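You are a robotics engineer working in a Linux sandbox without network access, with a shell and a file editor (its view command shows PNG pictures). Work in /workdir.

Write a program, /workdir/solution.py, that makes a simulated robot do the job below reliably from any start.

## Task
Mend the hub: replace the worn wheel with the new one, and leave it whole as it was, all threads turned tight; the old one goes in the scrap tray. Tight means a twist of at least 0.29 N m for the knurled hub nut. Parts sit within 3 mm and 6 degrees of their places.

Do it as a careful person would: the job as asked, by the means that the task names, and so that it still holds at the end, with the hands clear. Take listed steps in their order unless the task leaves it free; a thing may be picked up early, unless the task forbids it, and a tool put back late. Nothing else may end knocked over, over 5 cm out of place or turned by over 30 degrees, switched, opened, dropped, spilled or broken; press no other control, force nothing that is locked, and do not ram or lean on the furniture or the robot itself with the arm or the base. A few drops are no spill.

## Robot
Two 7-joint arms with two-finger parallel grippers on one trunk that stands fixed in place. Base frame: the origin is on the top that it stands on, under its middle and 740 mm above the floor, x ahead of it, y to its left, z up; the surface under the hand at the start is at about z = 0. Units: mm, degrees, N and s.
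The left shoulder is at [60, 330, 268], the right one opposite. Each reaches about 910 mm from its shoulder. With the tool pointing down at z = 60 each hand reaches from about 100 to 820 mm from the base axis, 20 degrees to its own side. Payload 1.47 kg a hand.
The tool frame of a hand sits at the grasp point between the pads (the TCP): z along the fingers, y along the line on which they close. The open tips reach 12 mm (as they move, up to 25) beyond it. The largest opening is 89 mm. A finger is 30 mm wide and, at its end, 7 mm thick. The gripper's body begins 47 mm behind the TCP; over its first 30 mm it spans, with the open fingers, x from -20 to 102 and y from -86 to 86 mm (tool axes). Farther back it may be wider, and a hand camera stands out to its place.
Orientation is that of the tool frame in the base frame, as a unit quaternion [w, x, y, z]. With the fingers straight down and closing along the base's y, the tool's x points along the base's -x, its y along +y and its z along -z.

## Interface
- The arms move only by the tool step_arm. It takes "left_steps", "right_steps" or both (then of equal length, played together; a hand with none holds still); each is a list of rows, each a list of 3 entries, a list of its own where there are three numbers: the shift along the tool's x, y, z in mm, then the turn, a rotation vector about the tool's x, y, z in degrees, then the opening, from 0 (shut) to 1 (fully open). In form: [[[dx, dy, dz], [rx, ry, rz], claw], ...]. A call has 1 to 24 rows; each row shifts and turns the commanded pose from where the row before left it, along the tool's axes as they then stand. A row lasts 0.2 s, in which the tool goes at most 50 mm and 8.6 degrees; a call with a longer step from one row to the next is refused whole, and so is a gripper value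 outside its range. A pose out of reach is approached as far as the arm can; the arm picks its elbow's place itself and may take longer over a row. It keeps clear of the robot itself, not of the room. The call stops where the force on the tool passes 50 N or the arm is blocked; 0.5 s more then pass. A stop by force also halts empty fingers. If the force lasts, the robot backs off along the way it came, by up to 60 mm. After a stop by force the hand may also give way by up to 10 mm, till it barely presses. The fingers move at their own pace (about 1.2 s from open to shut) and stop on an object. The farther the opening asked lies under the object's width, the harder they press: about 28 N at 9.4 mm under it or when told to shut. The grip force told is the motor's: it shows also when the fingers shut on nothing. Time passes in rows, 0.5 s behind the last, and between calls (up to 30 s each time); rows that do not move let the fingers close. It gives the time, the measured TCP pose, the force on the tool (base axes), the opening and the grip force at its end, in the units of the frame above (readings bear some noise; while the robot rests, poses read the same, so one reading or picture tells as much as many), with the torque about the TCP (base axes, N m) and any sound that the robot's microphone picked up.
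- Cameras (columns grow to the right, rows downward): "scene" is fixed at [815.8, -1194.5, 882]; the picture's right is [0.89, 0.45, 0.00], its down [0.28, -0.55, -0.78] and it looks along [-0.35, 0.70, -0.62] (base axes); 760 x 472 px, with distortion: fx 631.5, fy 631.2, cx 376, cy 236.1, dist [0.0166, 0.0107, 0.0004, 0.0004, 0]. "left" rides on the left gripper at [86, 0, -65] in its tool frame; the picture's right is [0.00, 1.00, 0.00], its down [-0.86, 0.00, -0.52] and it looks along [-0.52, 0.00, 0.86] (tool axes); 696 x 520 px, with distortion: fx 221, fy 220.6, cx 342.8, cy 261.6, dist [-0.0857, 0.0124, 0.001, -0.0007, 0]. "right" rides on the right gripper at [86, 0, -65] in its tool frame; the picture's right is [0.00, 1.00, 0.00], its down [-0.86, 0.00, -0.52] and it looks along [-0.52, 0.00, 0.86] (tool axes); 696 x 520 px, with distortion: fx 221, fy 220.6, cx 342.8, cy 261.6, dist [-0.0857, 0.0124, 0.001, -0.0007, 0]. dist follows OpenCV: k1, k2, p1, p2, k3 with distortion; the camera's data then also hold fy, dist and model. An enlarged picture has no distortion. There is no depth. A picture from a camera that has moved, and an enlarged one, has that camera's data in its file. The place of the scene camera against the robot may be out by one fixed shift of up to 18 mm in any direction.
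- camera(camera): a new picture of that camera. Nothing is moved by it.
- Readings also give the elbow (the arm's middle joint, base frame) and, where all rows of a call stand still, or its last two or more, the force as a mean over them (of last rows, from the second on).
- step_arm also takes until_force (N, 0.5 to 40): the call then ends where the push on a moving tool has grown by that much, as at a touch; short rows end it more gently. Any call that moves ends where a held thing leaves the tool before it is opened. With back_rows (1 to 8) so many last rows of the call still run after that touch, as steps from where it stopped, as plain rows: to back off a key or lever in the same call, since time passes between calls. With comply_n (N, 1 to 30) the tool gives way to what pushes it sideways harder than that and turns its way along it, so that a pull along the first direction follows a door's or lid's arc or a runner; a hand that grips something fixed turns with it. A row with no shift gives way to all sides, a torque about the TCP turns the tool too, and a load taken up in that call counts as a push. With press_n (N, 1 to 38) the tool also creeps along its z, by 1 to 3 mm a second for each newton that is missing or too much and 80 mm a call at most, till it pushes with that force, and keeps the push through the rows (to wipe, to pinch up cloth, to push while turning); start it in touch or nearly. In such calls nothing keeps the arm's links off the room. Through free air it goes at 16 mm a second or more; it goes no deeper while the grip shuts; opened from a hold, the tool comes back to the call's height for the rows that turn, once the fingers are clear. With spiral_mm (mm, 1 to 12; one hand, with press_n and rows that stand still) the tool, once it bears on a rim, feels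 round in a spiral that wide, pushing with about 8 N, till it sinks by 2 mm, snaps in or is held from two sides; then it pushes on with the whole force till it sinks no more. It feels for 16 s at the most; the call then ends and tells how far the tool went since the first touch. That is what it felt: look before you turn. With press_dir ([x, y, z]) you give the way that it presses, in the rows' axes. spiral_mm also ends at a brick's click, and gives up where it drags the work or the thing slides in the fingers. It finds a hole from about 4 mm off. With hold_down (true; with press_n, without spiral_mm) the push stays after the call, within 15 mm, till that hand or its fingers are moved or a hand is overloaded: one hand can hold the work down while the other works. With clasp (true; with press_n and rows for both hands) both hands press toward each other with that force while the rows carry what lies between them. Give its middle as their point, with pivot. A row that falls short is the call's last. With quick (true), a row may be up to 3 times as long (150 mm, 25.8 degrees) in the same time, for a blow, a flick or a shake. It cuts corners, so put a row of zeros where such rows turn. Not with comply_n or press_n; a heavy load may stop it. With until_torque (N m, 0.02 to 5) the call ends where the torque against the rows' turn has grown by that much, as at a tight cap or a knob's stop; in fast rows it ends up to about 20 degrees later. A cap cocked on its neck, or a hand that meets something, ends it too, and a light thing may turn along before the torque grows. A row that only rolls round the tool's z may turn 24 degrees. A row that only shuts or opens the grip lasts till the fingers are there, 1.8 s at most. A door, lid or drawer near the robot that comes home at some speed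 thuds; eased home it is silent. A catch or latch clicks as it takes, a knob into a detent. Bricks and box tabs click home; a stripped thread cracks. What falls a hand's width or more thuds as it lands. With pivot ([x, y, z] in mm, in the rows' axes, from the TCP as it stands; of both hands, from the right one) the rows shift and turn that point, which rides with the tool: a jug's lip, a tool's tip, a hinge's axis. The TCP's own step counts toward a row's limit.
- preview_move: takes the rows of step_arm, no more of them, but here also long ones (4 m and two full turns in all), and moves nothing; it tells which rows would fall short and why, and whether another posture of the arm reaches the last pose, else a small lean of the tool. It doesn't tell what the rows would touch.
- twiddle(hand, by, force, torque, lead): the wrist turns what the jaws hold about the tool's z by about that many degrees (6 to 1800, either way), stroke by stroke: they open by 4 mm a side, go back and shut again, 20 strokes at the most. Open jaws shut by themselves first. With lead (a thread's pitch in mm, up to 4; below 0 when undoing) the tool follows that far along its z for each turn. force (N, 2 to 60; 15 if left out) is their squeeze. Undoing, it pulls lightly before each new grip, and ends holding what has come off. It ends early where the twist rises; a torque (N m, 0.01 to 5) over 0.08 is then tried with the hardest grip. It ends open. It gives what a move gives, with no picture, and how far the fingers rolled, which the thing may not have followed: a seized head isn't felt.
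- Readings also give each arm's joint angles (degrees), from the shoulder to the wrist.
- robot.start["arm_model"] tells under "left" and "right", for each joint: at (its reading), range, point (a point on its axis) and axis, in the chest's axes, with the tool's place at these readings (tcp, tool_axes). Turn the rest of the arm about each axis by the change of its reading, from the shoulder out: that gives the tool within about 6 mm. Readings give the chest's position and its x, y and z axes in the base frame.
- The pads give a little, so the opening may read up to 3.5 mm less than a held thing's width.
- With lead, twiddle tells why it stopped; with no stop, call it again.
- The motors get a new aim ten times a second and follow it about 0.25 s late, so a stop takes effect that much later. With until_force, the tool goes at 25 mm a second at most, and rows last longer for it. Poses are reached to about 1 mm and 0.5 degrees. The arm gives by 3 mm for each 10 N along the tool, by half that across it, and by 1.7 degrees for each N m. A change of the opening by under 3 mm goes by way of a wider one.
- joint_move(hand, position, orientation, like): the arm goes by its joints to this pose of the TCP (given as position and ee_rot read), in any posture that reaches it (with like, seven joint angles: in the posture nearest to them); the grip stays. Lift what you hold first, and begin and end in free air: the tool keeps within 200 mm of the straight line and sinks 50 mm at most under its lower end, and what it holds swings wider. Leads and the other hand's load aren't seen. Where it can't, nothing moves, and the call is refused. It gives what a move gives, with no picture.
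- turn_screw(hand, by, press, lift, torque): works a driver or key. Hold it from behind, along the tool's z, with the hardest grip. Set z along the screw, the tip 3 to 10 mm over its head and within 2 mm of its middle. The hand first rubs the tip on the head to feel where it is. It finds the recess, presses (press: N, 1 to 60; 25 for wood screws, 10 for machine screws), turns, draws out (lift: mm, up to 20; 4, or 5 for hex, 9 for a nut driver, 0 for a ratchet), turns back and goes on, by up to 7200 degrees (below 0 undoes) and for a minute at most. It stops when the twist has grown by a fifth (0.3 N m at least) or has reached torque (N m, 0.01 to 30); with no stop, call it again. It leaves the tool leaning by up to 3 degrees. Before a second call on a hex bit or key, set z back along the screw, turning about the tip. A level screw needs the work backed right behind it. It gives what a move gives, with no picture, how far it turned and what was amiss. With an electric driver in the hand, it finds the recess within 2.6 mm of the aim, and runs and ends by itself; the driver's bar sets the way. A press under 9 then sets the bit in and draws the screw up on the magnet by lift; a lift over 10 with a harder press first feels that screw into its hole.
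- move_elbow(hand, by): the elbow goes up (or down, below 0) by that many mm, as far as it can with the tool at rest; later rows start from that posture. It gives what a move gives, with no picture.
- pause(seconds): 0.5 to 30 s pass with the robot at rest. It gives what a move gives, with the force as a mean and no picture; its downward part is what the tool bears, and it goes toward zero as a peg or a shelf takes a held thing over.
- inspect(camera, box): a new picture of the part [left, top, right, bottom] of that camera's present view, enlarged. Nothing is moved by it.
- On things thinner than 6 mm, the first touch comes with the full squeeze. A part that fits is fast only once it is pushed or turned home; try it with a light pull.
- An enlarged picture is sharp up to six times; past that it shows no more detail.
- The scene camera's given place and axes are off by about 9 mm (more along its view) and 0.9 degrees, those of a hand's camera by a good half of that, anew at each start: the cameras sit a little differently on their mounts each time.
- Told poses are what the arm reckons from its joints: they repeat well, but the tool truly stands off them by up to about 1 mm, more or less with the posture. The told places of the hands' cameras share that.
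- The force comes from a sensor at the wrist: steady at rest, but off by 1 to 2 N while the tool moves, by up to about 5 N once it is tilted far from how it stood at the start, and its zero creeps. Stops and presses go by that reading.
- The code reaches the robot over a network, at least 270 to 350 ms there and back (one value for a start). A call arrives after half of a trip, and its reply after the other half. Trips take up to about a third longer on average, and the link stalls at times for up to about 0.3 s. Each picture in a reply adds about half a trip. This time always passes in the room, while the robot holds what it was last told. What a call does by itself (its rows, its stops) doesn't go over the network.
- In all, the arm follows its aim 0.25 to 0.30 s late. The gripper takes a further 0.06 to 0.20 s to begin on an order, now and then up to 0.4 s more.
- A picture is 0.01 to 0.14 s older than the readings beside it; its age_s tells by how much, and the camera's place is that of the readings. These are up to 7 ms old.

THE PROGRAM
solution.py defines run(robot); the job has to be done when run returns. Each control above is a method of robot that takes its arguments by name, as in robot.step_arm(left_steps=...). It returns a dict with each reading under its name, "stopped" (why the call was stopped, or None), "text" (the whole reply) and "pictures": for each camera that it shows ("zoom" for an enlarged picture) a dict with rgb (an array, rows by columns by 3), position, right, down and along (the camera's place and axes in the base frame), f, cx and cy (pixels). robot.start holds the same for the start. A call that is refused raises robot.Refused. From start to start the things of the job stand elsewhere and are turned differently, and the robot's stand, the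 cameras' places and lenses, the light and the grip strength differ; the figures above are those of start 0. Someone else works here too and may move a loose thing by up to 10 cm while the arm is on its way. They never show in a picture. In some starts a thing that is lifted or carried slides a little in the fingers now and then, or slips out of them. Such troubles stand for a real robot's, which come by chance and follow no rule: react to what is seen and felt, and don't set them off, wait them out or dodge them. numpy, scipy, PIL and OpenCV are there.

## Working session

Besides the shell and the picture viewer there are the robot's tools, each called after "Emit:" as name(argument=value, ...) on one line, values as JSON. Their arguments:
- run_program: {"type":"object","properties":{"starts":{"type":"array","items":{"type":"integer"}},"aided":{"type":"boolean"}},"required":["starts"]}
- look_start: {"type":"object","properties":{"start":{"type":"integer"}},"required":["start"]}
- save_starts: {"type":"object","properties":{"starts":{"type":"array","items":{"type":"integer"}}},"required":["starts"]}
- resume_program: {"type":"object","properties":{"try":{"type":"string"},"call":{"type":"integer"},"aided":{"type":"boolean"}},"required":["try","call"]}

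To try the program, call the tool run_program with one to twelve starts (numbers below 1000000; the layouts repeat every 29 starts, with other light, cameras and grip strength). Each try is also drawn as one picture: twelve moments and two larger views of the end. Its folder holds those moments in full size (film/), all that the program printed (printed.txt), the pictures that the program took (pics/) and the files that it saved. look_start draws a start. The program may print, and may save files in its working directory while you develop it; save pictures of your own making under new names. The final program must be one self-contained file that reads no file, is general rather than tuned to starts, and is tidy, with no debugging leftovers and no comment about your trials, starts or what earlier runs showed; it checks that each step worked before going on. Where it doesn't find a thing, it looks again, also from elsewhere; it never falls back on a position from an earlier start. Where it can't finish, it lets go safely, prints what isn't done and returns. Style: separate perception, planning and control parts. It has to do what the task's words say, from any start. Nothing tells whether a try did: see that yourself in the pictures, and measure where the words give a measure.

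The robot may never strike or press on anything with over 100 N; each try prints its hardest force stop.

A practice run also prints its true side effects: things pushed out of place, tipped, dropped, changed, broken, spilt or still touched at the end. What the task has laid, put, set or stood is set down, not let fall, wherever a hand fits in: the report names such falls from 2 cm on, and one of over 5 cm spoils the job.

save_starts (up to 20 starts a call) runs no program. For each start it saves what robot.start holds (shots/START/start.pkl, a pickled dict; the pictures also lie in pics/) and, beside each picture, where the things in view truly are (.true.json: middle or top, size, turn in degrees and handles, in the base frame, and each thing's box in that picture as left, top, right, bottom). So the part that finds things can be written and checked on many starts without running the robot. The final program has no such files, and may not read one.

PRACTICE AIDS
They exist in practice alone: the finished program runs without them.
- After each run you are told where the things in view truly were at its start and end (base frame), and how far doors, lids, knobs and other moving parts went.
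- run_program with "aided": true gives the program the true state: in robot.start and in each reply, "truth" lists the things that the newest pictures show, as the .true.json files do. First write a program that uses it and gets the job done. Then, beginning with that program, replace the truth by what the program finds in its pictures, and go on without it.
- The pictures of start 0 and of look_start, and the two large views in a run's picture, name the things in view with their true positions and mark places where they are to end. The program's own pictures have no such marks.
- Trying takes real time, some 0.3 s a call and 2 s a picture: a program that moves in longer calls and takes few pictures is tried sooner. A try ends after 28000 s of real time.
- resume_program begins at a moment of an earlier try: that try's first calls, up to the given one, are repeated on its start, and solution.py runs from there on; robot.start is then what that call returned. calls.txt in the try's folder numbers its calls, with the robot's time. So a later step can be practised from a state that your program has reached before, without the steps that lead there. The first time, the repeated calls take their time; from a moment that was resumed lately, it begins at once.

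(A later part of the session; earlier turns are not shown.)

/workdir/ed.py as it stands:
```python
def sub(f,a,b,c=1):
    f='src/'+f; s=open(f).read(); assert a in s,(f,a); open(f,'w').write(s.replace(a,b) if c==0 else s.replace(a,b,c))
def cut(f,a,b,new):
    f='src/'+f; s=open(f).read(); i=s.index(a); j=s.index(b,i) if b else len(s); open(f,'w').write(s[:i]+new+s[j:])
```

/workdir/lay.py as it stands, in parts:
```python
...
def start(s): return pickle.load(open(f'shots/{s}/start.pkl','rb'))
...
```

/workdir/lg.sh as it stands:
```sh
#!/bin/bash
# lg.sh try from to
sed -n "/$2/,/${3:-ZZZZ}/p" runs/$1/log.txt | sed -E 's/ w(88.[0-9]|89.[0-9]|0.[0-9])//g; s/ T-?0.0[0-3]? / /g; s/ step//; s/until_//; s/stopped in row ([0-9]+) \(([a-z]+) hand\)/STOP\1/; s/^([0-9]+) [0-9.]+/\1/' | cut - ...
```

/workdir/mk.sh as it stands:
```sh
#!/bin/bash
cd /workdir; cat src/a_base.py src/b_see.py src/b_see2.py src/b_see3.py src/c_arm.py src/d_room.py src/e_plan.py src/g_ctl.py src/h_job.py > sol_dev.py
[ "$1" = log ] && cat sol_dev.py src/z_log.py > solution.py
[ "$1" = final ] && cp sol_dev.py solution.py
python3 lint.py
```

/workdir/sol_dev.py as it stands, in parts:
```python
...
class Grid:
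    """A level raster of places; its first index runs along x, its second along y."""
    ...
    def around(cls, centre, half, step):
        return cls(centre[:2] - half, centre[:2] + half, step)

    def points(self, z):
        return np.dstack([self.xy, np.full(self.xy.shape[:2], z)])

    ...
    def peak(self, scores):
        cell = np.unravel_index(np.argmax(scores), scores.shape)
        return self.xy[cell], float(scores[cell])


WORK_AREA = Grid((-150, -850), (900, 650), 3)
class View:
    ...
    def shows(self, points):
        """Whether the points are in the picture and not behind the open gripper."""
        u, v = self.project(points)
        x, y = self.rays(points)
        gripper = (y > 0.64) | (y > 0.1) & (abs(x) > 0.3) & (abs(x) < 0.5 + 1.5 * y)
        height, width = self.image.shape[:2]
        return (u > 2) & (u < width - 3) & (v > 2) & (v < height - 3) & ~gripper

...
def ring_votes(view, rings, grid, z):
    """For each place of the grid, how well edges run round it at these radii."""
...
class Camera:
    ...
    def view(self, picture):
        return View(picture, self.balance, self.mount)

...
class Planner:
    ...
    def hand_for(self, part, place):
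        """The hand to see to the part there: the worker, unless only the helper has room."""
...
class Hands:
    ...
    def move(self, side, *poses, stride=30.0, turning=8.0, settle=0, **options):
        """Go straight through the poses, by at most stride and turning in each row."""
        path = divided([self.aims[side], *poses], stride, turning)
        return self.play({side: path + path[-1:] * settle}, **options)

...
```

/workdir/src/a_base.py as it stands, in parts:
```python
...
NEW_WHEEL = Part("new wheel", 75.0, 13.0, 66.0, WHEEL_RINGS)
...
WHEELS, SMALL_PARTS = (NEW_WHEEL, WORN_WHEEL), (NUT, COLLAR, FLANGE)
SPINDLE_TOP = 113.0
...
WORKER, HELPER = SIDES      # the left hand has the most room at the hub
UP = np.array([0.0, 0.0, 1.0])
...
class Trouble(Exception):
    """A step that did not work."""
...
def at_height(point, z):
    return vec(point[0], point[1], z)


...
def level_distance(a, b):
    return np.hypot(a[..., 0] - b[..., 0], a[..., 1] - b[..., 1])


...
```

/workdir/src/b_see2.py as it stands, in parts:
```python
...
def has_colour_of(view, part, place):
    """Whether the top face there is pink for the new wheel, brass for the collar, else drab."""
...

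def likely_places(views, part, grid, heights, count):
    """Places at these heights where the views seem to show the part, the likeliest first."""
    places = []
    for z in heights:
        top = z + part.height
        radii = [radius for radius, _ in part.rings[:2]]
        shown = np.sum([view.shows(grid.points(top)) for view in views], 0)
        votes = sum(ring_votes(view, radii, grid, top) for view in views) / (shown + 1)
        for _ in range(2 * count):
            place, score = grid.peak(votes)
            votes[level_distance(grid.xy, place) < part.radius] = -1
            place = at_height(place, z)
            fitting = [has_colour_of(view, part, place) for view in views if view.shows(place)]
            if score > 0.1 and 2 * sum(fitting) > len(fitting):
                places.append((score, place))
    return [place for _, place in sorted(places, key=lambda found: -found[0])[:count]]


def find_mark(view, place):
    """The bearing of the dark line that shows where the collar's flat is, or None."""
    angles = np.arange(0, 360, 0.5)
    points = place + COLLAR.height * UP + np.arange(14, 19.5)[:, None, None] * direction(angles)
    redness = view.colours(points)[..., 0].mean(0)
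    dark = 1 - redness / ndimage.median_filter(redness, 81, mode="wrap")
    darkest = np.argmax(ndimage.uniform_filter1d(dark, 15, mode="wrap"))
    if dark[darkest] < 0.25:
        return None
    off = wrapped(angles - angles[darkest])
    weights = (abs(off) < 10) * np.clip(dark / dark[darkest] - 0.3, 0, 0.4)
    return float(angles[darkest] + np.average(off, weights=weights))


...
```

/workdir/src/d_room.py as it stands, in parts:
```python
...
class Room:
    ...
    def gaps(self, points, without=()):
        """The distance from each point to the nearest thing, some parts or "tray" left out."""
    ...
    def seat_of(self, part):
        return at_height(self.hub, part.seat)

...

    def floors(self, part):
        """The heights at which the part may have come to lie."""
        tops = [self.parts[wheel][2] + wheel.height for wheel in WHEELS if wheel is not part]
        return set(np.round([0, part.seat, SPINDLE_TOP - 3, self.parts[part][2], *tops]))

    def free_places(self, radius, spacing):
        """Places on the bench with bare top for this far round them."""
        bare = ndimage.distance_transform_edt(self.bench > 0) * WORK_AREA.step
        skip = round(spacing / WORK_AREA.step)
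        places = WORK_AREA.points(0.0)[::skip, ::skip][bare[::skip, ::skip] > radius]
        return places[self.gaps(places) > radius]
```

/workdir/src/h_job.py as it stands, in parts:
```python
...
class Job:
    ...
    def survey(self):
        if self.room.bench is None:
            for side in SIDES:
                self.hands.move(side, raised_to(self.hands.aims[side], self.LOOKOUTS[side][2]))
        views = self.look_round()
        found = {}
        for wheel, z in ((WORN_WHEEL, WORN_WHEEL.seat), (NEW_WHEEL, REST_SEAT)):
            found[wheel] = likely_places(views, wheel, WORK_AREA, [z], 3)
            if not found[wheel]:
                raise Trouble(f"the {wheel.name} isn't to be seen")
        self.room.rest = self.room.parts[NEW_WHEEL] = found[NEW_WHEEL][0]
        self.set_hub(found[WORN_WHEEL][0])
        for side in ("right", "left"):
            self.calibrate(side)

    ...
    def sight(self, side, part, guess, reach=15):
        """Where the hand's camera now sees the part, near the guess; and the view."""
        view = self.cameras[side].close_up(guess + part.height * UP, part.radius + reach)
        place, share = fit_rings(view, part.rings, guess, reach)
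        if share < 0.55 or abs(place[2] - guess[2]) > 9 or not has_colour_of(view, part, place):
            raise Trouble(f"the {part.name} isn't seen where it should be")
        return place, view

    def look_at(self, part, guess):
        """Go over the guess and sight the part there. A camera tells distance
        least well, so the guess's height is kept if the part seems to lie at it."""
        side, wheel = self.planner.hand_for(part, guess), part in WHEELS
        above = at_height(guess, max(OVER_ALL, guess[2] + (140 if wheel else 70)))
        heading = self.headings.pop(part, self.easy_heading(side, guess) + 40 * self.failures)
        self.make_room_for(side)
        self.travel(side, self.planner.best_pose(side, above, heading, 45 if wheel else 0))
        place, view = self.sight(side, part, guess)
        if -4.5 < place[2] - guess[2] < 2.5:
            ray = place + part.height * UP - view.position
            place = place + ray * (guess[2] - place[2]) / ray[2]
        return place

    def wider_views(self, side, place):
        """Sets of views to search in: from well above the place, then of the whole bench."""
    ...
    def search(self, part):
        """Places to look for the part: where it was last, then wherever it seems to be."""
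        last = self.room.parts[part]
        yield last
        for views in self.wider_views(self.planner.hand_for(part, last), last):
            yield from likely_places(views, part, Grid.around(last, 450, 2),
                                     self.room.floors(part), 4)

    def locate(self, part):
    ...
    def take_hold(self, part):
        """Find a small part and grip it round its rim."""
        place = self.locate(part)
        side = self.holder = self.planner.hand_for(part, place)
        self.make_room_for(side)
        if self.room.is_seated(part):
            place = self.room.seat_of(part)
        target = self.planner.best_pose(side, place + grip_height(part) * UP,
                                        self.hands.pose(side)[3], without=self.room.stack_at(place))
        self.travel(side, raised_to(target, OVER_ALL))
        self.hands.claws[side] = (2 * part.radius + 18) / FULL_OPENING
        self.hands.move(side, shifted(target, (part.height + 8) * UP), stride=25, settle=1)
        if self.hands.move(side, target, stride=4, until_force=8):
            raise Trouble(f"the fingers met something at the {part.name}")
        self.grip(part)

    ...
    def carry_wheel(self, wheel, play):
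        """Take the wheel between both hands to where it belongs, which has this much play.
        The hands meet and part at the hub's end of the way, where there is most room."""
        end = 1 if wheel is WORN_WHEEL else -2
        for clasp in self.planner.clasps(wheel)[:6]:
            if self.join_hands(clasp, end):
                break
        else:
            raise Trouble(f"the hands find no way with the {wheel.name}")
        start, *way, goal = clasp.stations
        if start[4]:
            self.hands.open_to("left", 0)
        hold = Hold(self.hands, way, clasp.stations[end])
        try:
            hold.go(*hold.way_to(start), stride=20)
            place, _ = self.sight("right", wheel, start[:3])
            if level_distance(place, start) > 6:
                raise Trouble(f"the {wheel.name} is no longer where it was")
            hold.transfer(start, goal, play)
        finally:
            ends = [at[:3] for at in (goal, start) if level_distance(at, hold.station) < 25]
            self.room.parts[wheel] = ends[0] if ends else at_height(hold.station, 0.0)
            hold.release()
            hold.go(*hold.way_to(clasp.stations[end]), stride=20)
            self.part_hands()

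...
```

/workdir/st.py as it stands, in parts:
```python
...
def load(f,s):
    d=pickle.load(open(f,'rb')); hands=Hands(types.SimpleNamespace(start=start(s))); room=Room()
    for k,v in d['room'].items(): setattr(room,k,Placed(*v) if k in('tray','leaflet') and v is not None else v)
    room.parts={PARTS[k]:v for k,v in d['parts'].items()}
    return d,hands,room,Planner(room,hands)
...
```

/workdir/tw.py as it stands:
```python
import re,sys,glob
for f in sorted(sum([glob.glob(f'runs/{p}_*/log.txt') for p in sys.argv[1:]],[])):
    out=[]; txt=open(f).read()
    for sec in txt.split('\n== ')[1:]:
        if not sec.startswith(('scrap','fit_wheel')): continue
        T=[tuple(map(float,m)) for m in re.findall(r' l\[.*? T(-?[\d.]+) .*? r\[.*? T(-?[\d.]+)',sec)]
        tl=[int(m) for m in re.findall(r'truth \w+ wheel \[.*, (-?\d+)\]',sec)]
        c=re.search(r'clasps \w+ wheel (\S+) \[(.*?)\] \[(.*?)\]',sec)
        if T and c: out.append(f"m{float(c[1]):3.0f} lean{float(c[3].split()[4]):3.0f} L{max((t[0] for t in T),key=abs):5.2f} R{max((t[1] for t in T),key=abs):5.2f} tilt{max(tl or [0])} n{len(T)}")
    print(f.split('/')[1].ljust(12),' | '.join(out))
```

```bash
cd /workdir; python3 tw.py 025; grep -E "leant|truth leaflet|crack" runs/025_*/log.txt | cut -c1-260; ./lg.sh 025_start28 "put_on hub" "" 170 | sed 's/array//g; s/  */ /g' | head -34
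```

```text
025_start0   m 13 lean 29 L 0.15 R 0.27 tilt1 n34 | m 16 lean  0 L-0.40 R-0.41 tilt1 n34
025_start14  m 16 lean  0 L 0.38 R 0.29 tilt1 n35 | m 13 lean  0 L-0.38 R 0.37 tilt1 n34
025_start20  m  4 lean 41 L 0.40 R 0.20 tilt1 n35 | m 15 lean  0 L-0.29 R-0.24 tilt1 n33
025_start22  m 13 lean 22 L-0.17 R 0.38 tilt1 n35 | m 16 lean  0 L-0.33 R 0.48 tilt0 n51
025_start26  m 14 lean 15 L-0.09 R 0.29 tilt1 n34 | m 16 lean  0 L-0.33 R 0.41 tilt1 n49
025_start28  m 14 lean 22 L 0.07 R-0.27 tilt1 n35 | m 15 lean  0 L 0.33 R-0.36 tilt2 n33
025_start30  m 14 lean 22 L-0.12 R 0.20 tilt1 n34 | m 16 lean  0 L 0.31 R 0.29 tilt1 n33
025_start31  m 14 lean 15 L 0.07 R 0.30 tilt2 n34 | m 12 lean  0 L-0.28 R-0.25 tilt1 n34
== put_on hub nut
263 join l[438.3 -136.1 172. ] h11.3 F[-0.5 0.4 -0.2] 
 -> fit_rings [ 436.5 -136.7 -3.2] 1.00
 -> locate hub nut [ 437.7 -136.4 0. ]
 truth knurled hub nut [446, -198, 10, 103, 0]
265 l[437.8 -136.1 52. ] h11.3 F[-0.3 0.5 -0.1] w66.1 
266 l[437.9 -139.1 29.3] h11.1 F[-1.5 0.8 7.5] T-0.06 w66.9 {'force': 8} 
 truth knurled hub nut [447, -195, 10, 103, 0]
267 l[437.6 -135.7 25.1] h11.6 F[-0.2 1.2 4.3] w27.7 
 !! put_on hub nut the hub nut isn't in the fingers
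== let_go 
268 l[437.4 -135.9 25. ] h11.6 F[-0.2 0.3 -0.4] w39.5 
269 l[437.7 -135.2 171.7] h11.5 F[-0.1 0.3 -0.2] w39.5 
270 l[437.9 -135.5 171.7] h11.5 F[-0.2 0.5 0.2] 
== put_on hub nut
271 join l[437.5 -136.4 171.5] h-11.0 F[-0.5 0.4 -0.3] 
 -> fit_rings [ 436.8 -150.8 7.6] 0.10
273 join l[463. -70.9 249.9] h-110.9 F[-0.4 0.5 0.2] 
275 join l[368.7 -147.6 250. ] h9.1 F[-0.3 0.6 -0.1] 
 -> likely_places hub nut [([507.7, -46.4, 17. ]), ([511.7, -40.4, 0. ]), ([ 447.7, -194.4, 0. ]), ([ 445.7, -192.4, 17. ])]
277 join l[507.5 -46.5 171.5] h-105.0 F[-0.4 0.6 0. ] 
 -> fit_rings [506.5 -40.4 10. ] 0.83
 -> locate hub nut [506.5 -40.4 10. ]
 !! put_on hub nut no room for the left hand there
== let_go 
== put_on hub nut
279 l[507. -40.6 172.6] h-125.0 F[0.1 0.2 0.4] 
 -> fit_rings [511. -43.5 10.4] 0.82
 -> locate hub nut [511.1 -43.4 10. ]
 !! put_on hub nut no room for the left hand there
== let_go 
== put_on hub nut
281 l[510.8 -43. 171.9] h-129.4 F[-0.5 0.4 0.1] 
 -> fit_rings [513.9 -40.1 2.1] 0.89
```

```bash
cd /workdir && ls runs/025_start28/pics | grep png | tail -9; cat > m2.py <<'EOF'
import sys
from PIL import Image
H=int(sys.argv[1])
ims=[Image.open(f).convert('RGB') for f in sys.argv[2:]]
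ims=[i.resize((int(i.width*H/i.height),H)) for i in ims]
o=Image.new('RGB',(sum(i.width for i in ims),H)); x=0
for i in ims: o.paste(i,(x,0)); x+=i.width
o.save('my/m.png')
EOF
cd runs/025_start28/pics && f=$(ls | grep png | tail -7 | head -3) && cd /workdir && python3 m2.py 480 $(for x in $f; do echo runs/025_start28/pics/$x; done)
```

```text
306_zoom.png
308_zoom.png
316_zoom.png
318_left.png
321_left.png
323_zoom.png
325_zoom.png
327_zoom.png
330_zoom.png
```

View /workdir/my/m.png

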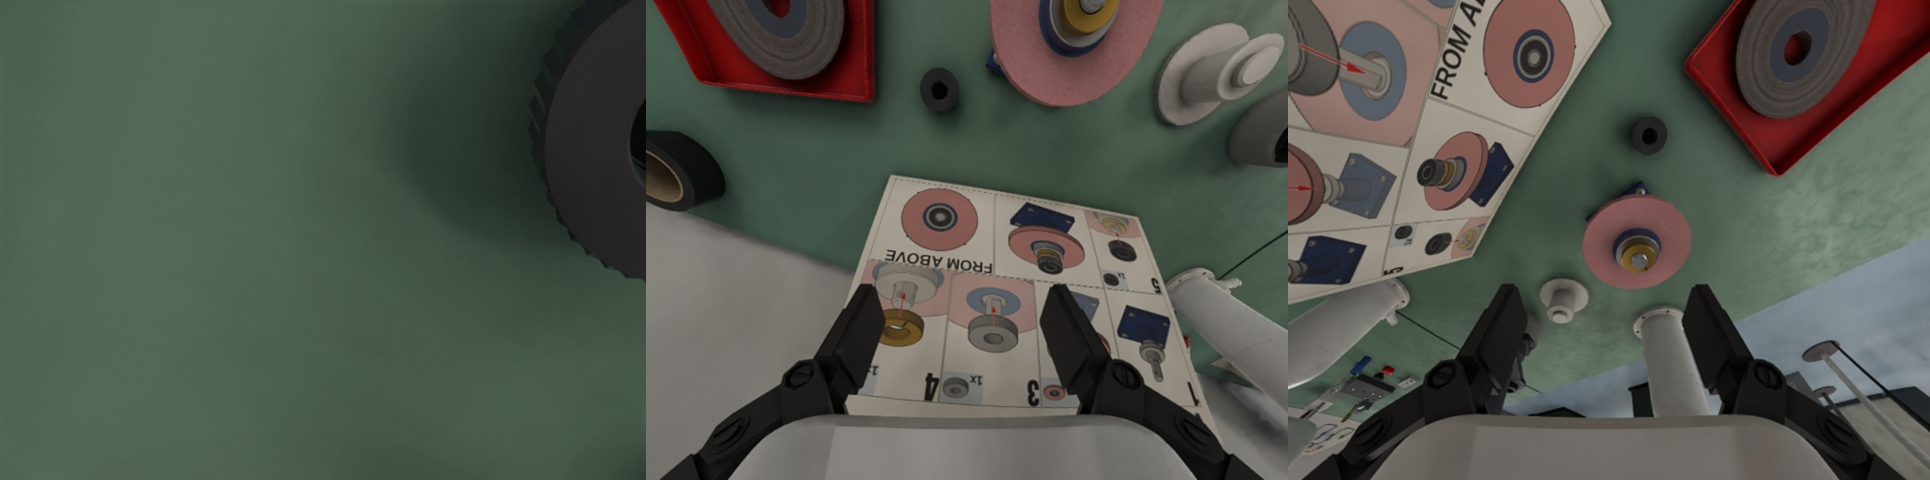

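```bash
cd /workdir && for s in 22 26; do ./lg.sh 025_start$s "== fit_wheel" "== put_on" 170 | grep -E "truth new|locate|fit_rings" | sed -E 's/ +truth new wheel//; s/, -?[0-9]+, [0-9]+\]/]/' | tr '\n' ' '; echo;  ./lg.sh 025_start$s "== fit_wheel" "== put_on" 150 | grep -E "^[0-9]+ l.* r\[" | sed -E 's/ h-?[0-9.]+//g' | sed -n '3,4p;9,14p;18,19p'; python3 -c "
import pickle,glob
d=pickle.load(open(sorted(glob.glob('runs/025_start$s/state*.pkl'))[0],'rb')); print(d['hub_by'])"; done
```

```text
  -> fit_rings  [174.7 134.1  56.3] 1.00   -> locate new wheel [174.6 134.2  56. ]   -> fit_rings  [175.5 135.4  56.2] 0.91  [172, 134, 66]  [172, 134, 71]  [173, 133, 79]  [172, 134, 132]  [190, 92, 133]  [221, 9, 133]  [250, -75, 133]  [277, -159, 132]  [276, -159, 115]  [277, -160, 98]  [276, -160, 95]  [276, -160, 93]  [275, -160, 90]  [277, -159, 86]  [276, -160, 84]  [276, -160, 82]  [276, -160, 87]  [278, -160, 87]  [278, -160, 84]  [278, -160, 87]  [277, -158, 87]  [277, -158, 84]  [277, -158, 87]  [275, -158, 87]  [275, -158, 84]  [275, -158, 87]  [274, -160, 83]  [275, -160, 81]  [275, -160, 79]  [275, -160, 75]  [275, -160, 73]   -> fit_rings  [ 275.5 -159.4   66.5] 1.00   -> locate new wheel [ 275.5 -159.3   66. ] 
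165 l[254.1 150.8 89.9] F[0.8 -0.2 0.6] r[96.8 118.1 90.5] F[-0.3 0.3 -0.4] 
166 l[254. 150.7 68. ] F[0.6 -0.2 0.7] r[96.4 118.2 67.6] F[-0.1 0.2 -0.2] {'force': 8} 
171 l[245. 148.6 68.8] F[16.5 4.1 -1.4] r[101. 118.7 67.5] F[-17.3 -4.3 -0.4] T-0.18 
172 l[244.9 148.7 69. ] F[17.9 3.4 -2. ] T0.14 r[101.1 118.3 67.6] F[-18. -3. -2.] T-0.07 
173 l[244.3 148.7 71.9] F[17. 2.7 -2.2] T0.08 r[100.5 118.6 70.6] F[-16.9 -2.1 -2. ] 
174 l[244.5 148.6 76.7] F[17.9 3.9 -2.1] r[100.4 118.7 75.6] F[-17.6 -3.7 -2.2] T-0.06 
175 l[244.6 148.4 84.5] F[17.2 3.5 -1.8] r[100.9 118.6 84.2] F[-17.3 -3.4 -2.9] T-0.06 
176 l[244. 149.2 138.4] F[19.9 4. -1.9] T0.05 r[100.1 119.3 137.6] F[-19.3 -4.2 -2.6] T-0.05 
180 l[348.8 -141.9 137.2] F[15.7 -0.9 -2. ] T0.27 r[205.5 -175.2 136.9] F[-15.3 1.1 -2.5] T0.35 
181 l[348. -142.5 138.3] F[15.6 2.9 -1.8] T0.07 r[204.7 -176. 138. ] F[-15.1 -2.6 -2.7] T0.05 
{'right': array([ 275.7629486 , -158.91810593,   66.        ]), 'left': array([ 275.87304215, -159.82806015,   66.        ])}
  -> fit_rings  [227.9 209.4  55.4] 1.00   -> locate new wheel [228.  209.3  56. ]   -> fit_rings  [230.1 211.2  55.7] 0.63  [227, 208, 63]  [226, 208, 65]  [227, 208, 70]  [226, 208, 78]  [226, 209, 132]  [228, 164, 131]  [228, 73, 131]  [229, -17, 132]  [228, -109, 131]  [227, -110, 114]  [226, -110, 98]  [226, -110, 94]  [225, -110, 91]  [226, -110, 89]  [226, -110, 86]  [226, -110, 83]  [226, -110, 86]  [228, -110, 86]  [228, -110, 89]  [227, -108, 89]  [227, -109, 86]  [227, -109, 84]  [227, -108, 88]  [225, -108, 89]  [225, -109, 86]  [225, -109, 83]  [225, -109, 85]  [224, -110, 83]  [225, -110, 80]  [225, -110, 78]  [225, -110, 74]   -> fit_rings  [ 225.  -110.3   65.3] 1.00   -> locate new wheel [ 225.1 -110.4   66. ] 
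163 l[301.2 240.5 89.8] F[0. 0.1 -0.3] r[155. 176.7 93. ] F[0.3 -0. 0. ] 
164 l[301.4 240.4 67.3] F[-0.4 0.1 -0.2] r[154.9 177. 70.6] F[0.2 0.1 0. ] {'force': 8} 
169 l[294.8 237. 69.9] F[14.8 7.6 -3.1] T-0.07 r[158.5 177.7 69.6] F[-14.8 -7.5 -0.3] T-0.07 
170 l[294.8 237.1 71.9] F[14.9 7.2 -3.4] r[158.2 177.6 72. ] F[-14.6 -6.5 -1.6] T-0.05 
171 l[294.8 237. 77.2] F[15.3 8. -3.7] T-0.05 r[158.5 177.9 76.6] F[-15.5 -7.8 -1.1] T-0.09 
172 l[293.8 237.1 84.5] F[15.9 8.1 -3.5] r[157.5 177.9 85. ] F[-16.2 -8.1 -1.2] T-0.07 
173 l[293.7 238.1 138.8] F[16.9 6.7 -3.5] T0.13 r[157.9 178.2 139.2] F[-17.1 -6.5 -1.2] 
174 l[295.7 193.1 138.2] F[18.7 8. -3.8] T0.08 r[159.5 133.2 138.3] F[-18.7 -8.2 -1.1] 
178 l[294.8 -79.7 137.3] F[15.6 6.4 -3.4] T-0.11 r[159.2 -140.2 137.8] F[-15.6 -6.2 -1.4] T0.23 
179 l[294.5 -79.9 121.1] F[16.1 6.1 -3.7] T-0.1 r[159. -140.3 120.5] F[-15.8 -6. -1.2] T0.25 
{'right': array([ 226.47445491, -109.4838639 ,   66.        ]), 'left': array([ 225.93226921, -110.33886751,   66.        ])}
```

```bash
cd /workdir && cat > e2.py <<'EOF'
from ed import *
cut('b_see2.py','def likely_places','def find_mark','''def likely_places(views, part, grid, floors, count):
    """Places where the views seem to show the part, the likeliest first.
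    Each floor is a height, and the places of the grid at which it can lie that high."""
    places = []
    radii = [radius for radius, _ in part.rings[:2]]
    for z, possible in floors:
        top = z + part.height
        shown = np.sum([view.shows(grid.points(top)) for view in views], 0)
        votes = possible * sum(ring_votes(view, radii, grid, top) for view in views) / (shown + 1)
        for _ in range(2 * count):
            place, score = grid.peak(votes)
            votes[level_distance(grid.xy, place) < part.radius] = -1
            place = at_height(place, z)
            fitting = [has_colour_of(view, part, place) for view in views if view.shows(place)]
            if score > 0.1 and 2 * sum(fitting) >= len(fitting):
                places.append((score, place))
    return [place for _, place in sorted(places, key=lambda found: -found[0])[:count]]


''')
cut('d_room.py','    def floors(','    def free_places','''    def floors(self, part, grid):
        """The heights at which the part may have come to lie, each with its places on the grid:
        the bench and the tray, the wheels' tops and the spindle."""
        tops = [(self.parts[wheel] + wheel.height * UP, wheel.radius + 5)
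                for wheel in WHEELS if wheel is not part]
        tops += [(self.seat_of(part), 12), (at_height(self.hub, SPINDLE_TOP - 3), 12)]
        if part is NEW_WHEEL:
            tops.append((self.rest, 150))
        return [(0.0, self.gaps(grid.points(0.0), (*self.parts, "tray")) > 5),
                *((middle[2], level_distance(grid.xy, middle) < radius) for middle, radius in tops)]

''')
sub('h_job.py','likely_places(views, wheel, WORK_AREA, [z], 3)','likely_places(views, wheel, WORK_AREA, [(z, True)], 3)')
sub('h_job.py','''        for views in self.wider_views(self.planner.hand_for(part, last), last):
            yield from likely_places(views, part, Grid.around(last, 450, 2),
                                     self.room.floors(part), 4)
''','''        grid = Grid.around(last, 450, 2)
        for views in self.wider_views(self.planner.hand_for(part, last), last):
            yield from likely_places(views, part, grid, self.room.floors(part, grid), 4)
''')
sub('h_job.py','''        if self.hands.move(side, target, stride=4, until_force=8):''','''        self.check_still_there(side, part)
        if self.hands.move(side, target, stride=4, until_force=8):''')
sub('h_job.py','''            place, _ = self.sight("right", wheel, start[:3])
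            if level_distance(place, start) > 6:
                raise Trouble(f"the {wheel.name} is no longer where it was")
''','''            self.check_still_there(HELPER, wheel)
''')
sub('h_job.py','''    def look_at(self''','''    def check_still_there(self, side, part):
        place, _ = self.sight(side, part, self.room.parts[part])
        if level_distance(place, self.room.parts[part]) > 6:
            raise Trouble(f"the {part.name} has been moved")

    def look_at(self''')
EOF
python3 e2.py; grep -n "2 \* sum" src/*; ./mk.sh log; for d in runs/02[0345]_*; do awk '/== (scrap|fit_wheel)/{s=1} /prev/{if(s)p=1} /fit_rings/{if(p){printf "%s ", $NF; p=0; s=0}}' $d/log.txt; done
```

```text
src/b_see2.py:100:            if score > 0.1 and 2 * sum(fitting) >= len(fitting):
1.00 0.80 0.93 0.63 0.81 0.90 0.71 0.88 0.91 0.82 0.93 0.68 0.88 0.86 0.83 0.92 0.81 0.93 0.88 0.94 1.00 1.00 0.85 0.72 0.81 0.84 0.95 0.84 0.82 0.88 0.89 0.76 0.87 0.71 0.81 0.81 0.95 0.76 0.84 0.81 0.88 0.86 0.84 0.95 0.73 0.87 0.82 1.00 0.84 0.91 0.78 0.84 0.63 0.86 0.74 0.67 0.86 0.73 0.90 0.71 0.91 0.85 0.63 0.97 0.85 0.70 0.58 1.00 1.00 
```

```bash
cd /workdir && cat > e2.py <<'EOF'
from ed import *
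sub('h_job.py','''        if share < 0.55 or abs(place[2] - guess[2]) > 9 or not has_colour_of(view, part, place):
''','''        if (share < (0.35 if part in WHEELS else 0.55) or abs(place[2] - guess[2]) > 9
                or not has_colour_of(view, part, place)):
''')
EOF
python3 e2.py; ./mk.sh log; for d in runs/02[0345]_*; do awk -v d=$d '/^== /{s=$2" "$4} /fit_rings/{if((s ~ /take_off|put_on|tighten/) && $NF<0.8 && $NF>0.2) print d, s, $0}' $d/log.txt; done | sed 's/runs.//; s/  */ /g; s/-> fit_rings//'
```

```text
020_start12 put_on flange  [208.9 159. 0. ] 0.78
023_start1 take_off flange  [ 308.7 -130.6 79.5] 0.79
023_start10 put_on flange  [290.7 95.2 -0.3] 0.78
024_start14 take_off flange  [240.8 -96.9 96.1] 0.62
025_start28 take_off nut  [ 307.8 -202.9 90.7] 0.58
025_start28 put_on nut  [513.5 -38.4 -2.5] 0.67
```

Emit:
run_program(starts=[28,32,33,34,35,36,37,38,39,40,41,42], aided=true)

```text
start 28: the program ran to its end; ended at 681 s after 321 calls; force stops 0; side effects: none; picture: runs/026_start28/film.png
truly, at the start (base frame, mm): new wheel middle [121.0, -100.0, 63.0], turned -72.0 degrees; outer flange middle [308.0, -202.0, 86.0], turned -45.0 degrees; keyed collar middle [308.0, -202.0, 98.0], turned -45.0 degrees; knurled hub nut middle [308.0, -202.0, 113.0], turned -45.0 degrees; worn wheel middle [308.0, -202.0, 73.0], turned -45.0 degrees; scrap top [576.0, -360.0, 4.0], turned -30.0 degrees; leaflet middle [425.0, 63.0, 133.0], turned -30.0 degrees; scrap tray middle [576.0, -360.0, 13.0], turned -30.0 degrees
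truly, at the end (base frame, mm): new wheel middle [307.0, -201.0, 73.0], turned -72.0 degrees; outer flange middle [308.0, -201.0, 86.0], turned -65.0 degrees; keyed collar middle [308.0, -201.0, 98.0], turned -45.0 degrees; knurled hub nut middle [308.0, -202.0, 112.0], turned 27.0 degrees; worn wheel middle [577.0, -345.0, 11.0], turned -45.0 degrees; scrap top [576.0, -360.0, 4.0], turned -30.0 degrees; leaflet middle [425.0, 63.0, 133.0], turned -30.0 degrees; wheel rest middle [123.0, -100.0, 33.0], turned -72.0 degrees
Trouble: stopped in row 1 (left hand): the held thing left the tool; the commanded pose is now the measured one.
Trouble: the keyed collar isn't seen where it should be.
The wheel is changed and the nut is tight.

start 32: the program ran to its end; ended at 597 s after 287 calls; force stops 0; side effects: none; picture: runs/026_start32/film.png
truly, at the start (base frame, mm): new wheel middle [155.0, 100.0, 63.0], turned -86.0 degrees; outer flange middle [275.0, -160.0, 86.0], turned -90.0 degrees; keyed collar middle [275.0, -160.0, 98.0], turned -90.0 degrees; knurled hub nut middle [275.0, -160.0, 113.0], turned -90.0 degrees; worn wheel middle [275.0, -160.0, 73.0], turned -90.0 degrees; scrap top [355.0, -441.0, 4.0], turned -56.0 degrees; leaflet middle [515.0, -42.0, 133.0], turned -89.0 degrees; scrap tray middle [355.0, -441.0, 13.0], turned -56.0 degrees
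truly, at the end (base frame, mm): new wheel middle [276.0, -160.0, 73.0], turned -94.0 degrees; outer flange middle [275.0, -160.0, 86.0], turned -89.0 degrees; keyed collar middle [275.0, -160.0, 98.0], turned -90.0 degrees; knurled hub nut middle [275.0, -160.0, 112.0], turned -39.0 degrees; worn wheel middle [360.0, -427.0, 11.0], turned -89.0 degrees; scrap top [356.0, -442.0, 4.0], turned -56.0 degrees; wheel rest middle [156.0, 100.0, 33.0], turned -86.0 degrees; scrap tray middle [356.0, -442.0, 13.0], turned -56.0 degrees; leaflet middle [515.0, -42.0, 133.0], turned -89.0 degrees
The wheel is changed and the nut is tight.

start 33: the program ran to its end; ended at 618 s after 292 calls; force stops 0; side effects: none; picture: runs/026_start33/film.png
truly, at the start (base frame, mm): new wheel middle [91.0, -142.0, 63.0], turned -25.0 degrees; outer flange middle [308.0, -202.0, 86.0], turned -45.0 degrees; keyed collar middle [308.0, -202.0, 98.0], turned -45.0 degrees; knurled hub nut middle [308.0, -202.0, 113.0], turned -45.0 degrees; worn wheel middle [308.0, -202.0, 73.0], turned -45.0 degrees; scrap top [473.0, -448.0, 4.0], turned -48.0 degrees; scrap tray middle [473.0, -448.0, 13.0], turned -48.0 degrees; leaflet middle [455.0, 75.0, 133.0], turned -51.0 degrees; wheel rest middle [91.0, -142.0, 33.0], turned -25.0 degrees
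truly, at the end (base frame, mm): new wheel middle [308.0, -202.0, 73.0], turned -42.0 degrees; outer flange middle [307.0, -201.0, 86.0], turned -46.0 degrees; keyed collar middle [307.0, -201.0, 98.0], turned -49.0 degrees; knurled hub nut middle [308.0, -202.0, 112.0], turned 29.0 degrees; worn wheel middle [477.0, -451.0, 11.0], turned -45.0 degrees; scrap top [473.0, -449.0, 4.0], turned -48.0 degrees; leaflet middle [455.0, 75.0, 133.0], turned -51.0 degrees; scrap tray middle [473.0, -449.0, 13.0], turned -48.0 degrees
The wheel is changed and the nut is tight.

start 34: the program ran to its end; ended at 613 s after 311 calls; force stops 0; side effects: none; picture: runs/026_start34/film.png
truly, at the start (base frame, mm): new wheel middle [180.0, -54.0, 63.0], turned -46.0 degrees; outer flange middle [308.0, -202.0, 86.0], turned -45.0 degrees; keyed collar middle [308.0, -202.0, 98.0], turned -45.0 degrees; knurled hub nut middle [308.0, -202.0, 113.0], turned -45.0 degrees; worn wheel middle [308.0, -202.0, 73.0], turned -45.0 degrees; scrap top [537.0, -395.0, 4.0], turned -67.0 degrees; leaflet middle [416.0, 56.0, 133.0], turned -30.0 degrees; wheel rest middle [180.0, -54.0, 33.0], turned -46.0 degrees; scrap tray middle [537.0, -395.0, 13.0], turned -67.0 degrees
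truly, at the end (base frame, mm): new wheel middle [307.0, -201.0, 73.0], turned -46.0 degrees; outer flange middle [308.0, -202.0, 86.0], turned -70.0 degrees; keyed collar middle [307.0, -201.0, 98.0], turned -46.0 degrees; knurled hub nut middle [308.0, -202.0, 112.0], turned 15.0 degrees; worn wheel middle [541.0, -397.0, 11.0], turned -44.0 degrees; scrap top [538.0, -395.0, 4.0], turned -67.0 degrees; leaflet middle [416.0, 56.0, 133.0], turned -30.0 degrees; wheel rest middle [181.0, -54.0, 33.0], turned -46.0 degrees
Trouble: stopped in row 9 (left hand): the held thing left the tool; the commanded pose is now the measured one.
Trouble: stopped in row 8 (left hand): the held thing left the tool; the commanded pose is now the measured one.
The wheel is changed and the nut is tight.

start 35: the program ran to its end; ended at 629 s after 306 calls; force stops 0; side effects: none; picture: runs/026_start35/film.png
truly, at the start (base frame, mm): new wheel middle [94.0, -153.0, 63.0], turned -61.0 degrees; outer flange middle [308.0, -202.0, 86.0], turned -45.0 degrees; keyed collar middle [308.0, -202.0, 98.0], turned -45.0 degrees; knurled hub nut middle [308.0, -202.0, 113.0], turned -45.0 degrees; worn wheel middle [308.0, -202.0, 73.0], turned -45.0 degrees; scrap top [497.0, -428.0, 4.0], turned -44.0 degrees; scrap tray middle [497.0, -428.0, 13.0], turned -44.0 degrees; leaflet middle [581.0, -95.0, 133.0], turned -49.0 degrees
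truly, at the end (base frame, mm): new wheel middle [308.0, -202.0, 73.0], turned -78.0 degrees; outer flange middle [308.0, -201.0, 86.0], turned -166.0 degrees; keyed collar middle [307.0, -201.0, 98.0], turned -48.0 degrees; knurled hub nut middle [308.0, -202.0, 112.0], turned 49.0 degrees; worn wheel middle [501.0, -414.0, 11.0], turned -45.0 degrees; scrap top [498.0, -429.0, 4.0], turned -44.0 degrees; scrap tray middle [498.0, -429.0, 13.0], turned -44.0 degrees
Trouble: stopped in row 9 (left hand): the held thing left the tool; the commanded pose is now the measured one.
The wheel is changed and the nut is tight.

start 36: the program ran to its end; ended at 630 s after 313 calls; force stops 0; side effects: none; picture: runs/026_start36/film.png
truly, at the start (base frame, mm): new wheel middle [150.0, 96.0, 63.0], turned -35.0 degrees; outer flange middle [237.0, -131.0, 86.0], turned -45.0 degrees; keyed collar middle [237.0, -131.0, 98.0], turned -45.0 degrees; knurled hub nut middle [237.0, -131.0, 113.0], turned -45.0 degrees; worn wheel middle [237.0, -131.0, 73.0], turned -45.0 degrees; scrap top [406.0, -327.0, 4.0], turned -44.0 degrees; leaflet middle [495.0, -21.0, 133.0], turned -49.0 degrees; scrap tray middle [406.0, -327.0, 13.0], turned -44.0 degrees
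truly, at the end (base frame, mm): new wheel middle [237.0, -131.0, 73.0], turned -36.0 degrees; outer flange middle [237.0, -131.0, 86.0], turned -47.0 degrees; keyed collar middle [237.0, -131.0, 98.0], turned -45.0 degrees; knurled hub nut middle [237.0, -131.0, 112.0], turned -20.0 degrees; worn wheel middle [408.0, -311.0, 11.0], turned -44.0 degrees; scrap top [406.0, -328.0, 4.0], turned -44.0 degrees; leaflet middle [495.0, -21.0, 133.0], turned -49.0 degrees; wheel rest middle [152.0, 96.0, 33.0], turned -36.0 degrees; scrap tray middle [406.0, -328.0, 13.0], turned -44.0 degrees
Trouble: stopped in row 1 (left hand): the held thing left the tool; the commanded pose is now the measured one.
The wheel is changed and the nut is tight.

start 37: the program ran to its end; ended at 594 s after 290 calls; force stops 0; side effects: none; picture: runs/026_start37/film.png
truly, at the start (base frame, mm): new wheel middle [215.0, 60.0, 63.0], turned -58.0 degrees; outer flange middle [308.0, -131.0, 86.0], turned -45.0 degrees; keyed collar middle [308.0, -131.0, 98.0], turned -45.0 degrees; knurled hub nut middle [308.0, -131.0, 113.0], turned -45.0 degrees; worn wheel middle [308.0, -131.0, 73.0], turned -45.0 degrees; scrap top [423.0, -336.0, 4.0], turned -23.0 degrees; leaflet middle [555.0, 82.0, 133.0], turned -49.0 degrees; scrap tray middle [423.0, -336.0, 13.0], turned -23.0 degrees; wheel rest middle [215.0, 60.0, 33.0], turned -58.0 degrees
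truly, at the end (base frame, mm): new wheel middle [307.0, -131.0, 73.0], turned -58.0 degrees; outer flange middle [307.0, -131.0, 86.0], turned -47.0 degrees; keyed collar middle [307.0, -131.0, 98.0], turned -45.0 degrees; knurled hub nut middle [308.0, -131.0, 112.0], turned -15.0 degrees; worn wheel middle [420.0, -334.0, 11.0], turned -45.0 degrees; scrap top [423.0, -336.0, 4.0], turned -23.0 degrees; wheel rest middle [215.0, 60.0, 33.0], turned -58.0 degrees; leaflet middle [555.0, 82.0, 133.0], turned -49.0 degrees; scrap tray middle [423.0, -336.0, 13.0], turned -23.0 degrees
The wheel is changed and the nut is tight.

start 38: the program ran to its end; ended at 599 s after 304 calls; force stops 0; side effects: none; picture: runs/026_start38/film.png
truly, at the start (base frame, mm): new wheel middle [170.0, -55.0, 63.0], turned -30.0 degrees; outer flange middle [343.0, -166.0, 86.0], turned -45.0 degrees; keyed collar middle [343.0, -166.0, 98.0], turned -45.0 degrees; knurled hub nut middle [343.0, -166.0, 113.0], turned -45.0 degrees; worn wheel middle [343.0, -166.0, 73.0], turned -45.0 degrees; scrap top [525.0, -352.0, 4.0], turned -81.0 degrees; leaflet middle [546.0, 56.0, 133.0], turned -54.0 degrees; wheel rest middle [170.0, -55.0, 33.0], turned -30.0 degrees; scrap tray middle [525.0, -352.0, 13.0], turned -81.0 degrees
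truly, at the end (base frame, mm): new wheel middle [343.0, -167.0, 73.0], turned -31.0 degrees; outer flange middle [343.0, -166.0, 86.0], turned -60.0 degrees; keyed collar middle [343.0, -166.0, 98.0], turned -45.0 degrees; knurled hub nut middle [343.0, -166.0, 112.0], turned 25.0 degrees; worn wheel middle [516.0, -344.0, 11.0], turned -45.0 degrees; scrap top [528.0, -353.0, 4.0], turned -80.0 degrees; wheel rest middle [170.0, -55.0, 33.0], turned -30.0 degrees; leaflet middle [546.0, 56.0, 133.0], turned -54.0 degrees
Trouble: the hub nut isn't in the fingers.
The wheel is changed and the nut is tight.

start 39: the program ran to its end; ended at 563 s after 280 calls; force stops 0; side effects: none; picture: runs/026_start39/film.png
truly, at the start (base frame, mm): new wheel middle [190.0, 16.0, 63.0], turned -73.0 degrees; outer flange middle [308.0, -202.0, 86.0], turned -45.0 degrees; keyed collar middle [308.0, -202.0, 98.0], turned -45.0 degrees; knurled hub nut middle [308.0, -202.0, 113.0], turned -45.0 degrees; worn wheel middle [308.0, -202.0, 73.0], turned -45.0 degrees; scrap top [468.0, -369.0, 4.0], turned -31.0 degrees; leaflet middle [585.0, -100.0, 133.0], turned -43.0 degrees; scrap tray middle [468.0, -369.0, 13.0], turned -31.0 degrees; wheel rest middle [190.0, 16.0, 33.0], turned -73.0 degrees
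truly, at the end (base frame, mm): new wheel middle [308.0, -202.0, 73.0], turned -74.0 degrees; outer flange middle [308.0, -202.0, 86.0], turned -47.0 degrees; keyed collar middle [308.0, -202.0, 98.0], turned -47.0 degrees; knurled hub nut middle [308.0, -202.0, 112.0], turned 18.0 degrees; worn wheel middle [467.0, -354.0, 11.0], turned -44.0 degrees; scrap top [468.0, -369.0, 4.0], turned -31.0 degrees; wheel rest middle [190.0, 16.0, 33.0], turned -73.0 degrees; scrap tray middle [468.0, -369.0, 13.0], turned -31.0 degrees
The wheel is changed and the nut is tight.

start 40: the simulator could not run this start; take another

start 41: the program ran to its end; ended at 691 s after 339 calls; force stops 0; side effects: none; picture: runs/026_start41/film.png
truly, at the start (base frame, mm): new wheel middle [82.0, 137.0, 63.0], turned -69.0 degrees; outer flange middle [237.0, -131.0, 86.0], turned -45.0 degrees; keyed collar middle [237.0, -131.0, 98.0], turned -45.0 degrees; knurled hub nut middle [237.0, -131.0, 113.0], turned -45.0 degrees; worn wheel middle [237.0, -131.0, 73.0], turned -45.0 degrees; scrap top [363.0, -380.0, 4.0], turned -67.0 degrees; leaflet middle [494.0, -8.0, 133.0], turned -52.0 degrees; scrap tray middle [363.0, -380.0, 13.0], turned -67.0 degrees
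truly, at the end (base frame, mm): new wheel middle [237.0, -131.0, 73.0], turned -124.0 degrees; outer flange middle [237.0, -131.0, 86.0], turned -50.0 degrees; keyed collar middle [237.0, -131.0, 98.0], turned -45.0 degrees; knurled hub nut middle [237.0, -131.0, 112.0], turned -16.0 degrees; worn wheel middle [362.0, -380.0, 10.0], turned -46.0 degrees; scrap top [364.0, -381.0, 4.0], turned -67.0 degrees; leaflet middle [494.0, -8.0, 133.0], turned -52.0 degrees; scrap tray middle [364.0, -381.0, 13.0], turned -67.0 degrees; wheel rest middle [83.0, 136.0, 33.0], turned -69.0 degrees
Trouble: the outer flange doesn't go on to the spindle.
The wheel is changed and the nut is tight.

start 42: the program ran to its end; ended at 624 s after 308 calls; force stops 0; side effects: none; picture: runs/026_start42/film.png
truly, at the start (base frame, mm): new wheel middle [172.0, 55.0, 63.0], turned -49.0 degrees; outer flange middle [308.0, -202.0, 86.0], turned -45.0 degrees; keyed collar middle [308.0, -202.0, 98.0], turned -45.0 degrees; knurled hub nut middle [308.0, -202.0, 113.0], turned -45.0 degrees; worn wheel middle [308.0, -202.0, 73.0], turned -45.0 degrees; scrap top [493.0, -460.0, 4.0], turned -49.0 degrees; leaflet middle [490.0, 21.0, 133.0], turned -48.0 degrees; scrap tray middle [493.0, -460.0, 13.0], turned -49.0 degrees; wheel rest middle [172.0, 55.0, 33.0], turned -49.0 degrees
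truly, at the end (base frame, mm): new wheel middle [308.0, -201.0, 73.0], turned -50.0 degrees; outer flange middle [308.0, -201.0, 86.0], turned 101.0 degrees; keyed collar middle [307.0, -202.0, 98.0], turned -45.0 degrees; knurled hub nut middle [308.0, -202.0, 112.0], turned 15.0 degrees; worn wheel middle [497.0, -463.0, 11.0], turned -46.0 degrees; scrap top [494.0, -461.0, 4.0], turned -49.0 degrees; leaflet middle [490.0, 21.0, 133.0], turned -48.0 degrees; wheel rest middle [171.0, 55.0, 33.0], turned -49.0 degrees; scrap tray middle [494.0, -461.0, 13.0], turned -49.0 degrees
Trouble: the outer flange isn't seen where it should be.
The wheel is changed and the nut is tight.
```

```bash
cd /workdir && ls && ls src && wc -l src/*.py && cat mk.sh && ls runs | tail -15 && grep -E "leant|truth leaflet|crack|!!" runs/026_*/log.txt | head -30; python3 tw.py 026
```

```text
dev0.py
e1.py
e2.py
ed.py
kin.py
last.sh
lay.py
lg.sh
lint.py
m2.py
mk.sh
mont.py
my
ortho.py
ov2.py
ov3.py
overlay.py
pics
runs
shots
sol_dev.py
solution.py
src
src_v1
st.py
start0
t_cal.py
t_col.py
t_diag.py
t_plan.py
t_plan0.py
t_r.py
t_see.py
tab.py
tw.py
x1.py
a_base.py
b_see.py
b_see2.py
b_see3.py
c_arm.py
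d_room.py
e_plan.py
g_ctl.py
h_job.py
z_log.py
  168 src/a_base.py
  203 src/b_see.py
  133 src/b_see2.py
   30 src/b_see3.py
  118 src/c_arm.py
   75 src/d_room.py
  225 src/e_plan.py
  265 src/g_ctl.py
  520 src/h_job.py
   55 src/z_log.py
 1792 total
#!/bin/bash
cd /workdir; cat src/a_base.py src/b_see.py src/b_see2.py src/b_see3.py src/c_arm.py src/d_room.py src/e_plan.py src/g_ctl.py src/h_job.py > sol_dev.py
[ "$1" = log ] && cat sol_dev.py src/z_log.py > solution.py
[ "$1" = final ] && cp sol_dev.py solution.py
python3 lint.py
025_start26
025_start28
025_start30
025_start31
026_start28
026_start32
026_start33
026_start34
026_start35
026_start36
026_start37
026_start38
026_start39
026_start41
026_start42
runs/026_start28/log.txt:  !! put_on outer flange stopped in row 1 (left hand): the held thing left the tool; the commanded pose is now the measured one
runs/026_start28/log.txt:  !! put_on keyed collar the keyed collar isn't seen where it should be
runs/026_start34/log.txt:  !! take_off outer flange stopped in row 9 (left hand): the held thing left the tool; the commanded pose is now the measured one
runs/026_start34/log.txt:  !! put_on outer flange stopped in row 8 (left hand): the held thing left the tool; the commanded pose is now the measured one
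runs/026_start35/log.txt:  !! put_on outer flange stopped in row 9 (left hand): the held thing left the tool; the commanded pose is now the measured one
runs/026_start36/log.txt:  !! take_off keyed collar stopped in row 1 (left hand): the held thing left the tool; the commanded pose is now the measured one
runs/026_start38/log.txt:  !! take_off hub nut the hub nut isn't in the fingers
runs/026_start41/log.txt:  !! put_on outer flange the outer flange doesn't go on to the spindle
runs/026_start42/log.txt:  !! put_on outer flange the outer flange isn't seen where it should be
026_start28  m 14 lean 22 L 0.07 R 0.26 tilt1 n35 | m 15 lean  0 L-0.33 R 0.33 tilt2 n41
026_start32  m 15 lean 15 L 0.05 R 0.34 tilt1 n34 | m 15 lean  0 L-0.27 R-0.23 tilt1 n34
026_start33  m 13 lean 29 L-0.11 R 0.28 tilt2 n35 | m 13 lean  0 L 0.26 R 0.35 tilt1 n34
026_start34  m 14 lean 22 L 0.17 R-0.25 tilt1 n35 | m 16 lean  0 L-0.23 R-0.22 tilt1 n33
026_start35  m 13 lean 22 L-0.18 R 0.24 tilt2 n34 | m 12 lean  0 L 0.21 R 0.20 tilt1 n34
026_start36  m 15 lean 15 L-0.23 R 0.25 tilt1 n33 | m 15 lean  0 L 0.36 R 0.21 tilt1 n33
026_start37  m 15 lean 15 L 0.22 R 0.28 tilt1 n33 | m 16 lean  0 L-0.28 R 0.26 tilt1 n33
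026_start38  m 15 lean 15 L-0.11 R 0.36 tilt2 n34 | m 16 lean  0 L-0.29 R 0.26 tilt0 n34
026_start39  m 15 lean 15 L 0.16 R-0.23 tilt1 n33 | m 16 lean  0 L-0.16 R-0.21 tilt1 n32
026_start41  m 15 lean 15 L-0.21 R 0.21 tilt1 n34 | m  9 lean  0 L 0.37 R-0.49 tilt1 n33
026_start42  m 11 lean 29 L-0.20 R 0.22 tilt1 n34 | m 16 lean  0 L 0.24 R 0.29 tilt1 n35
```

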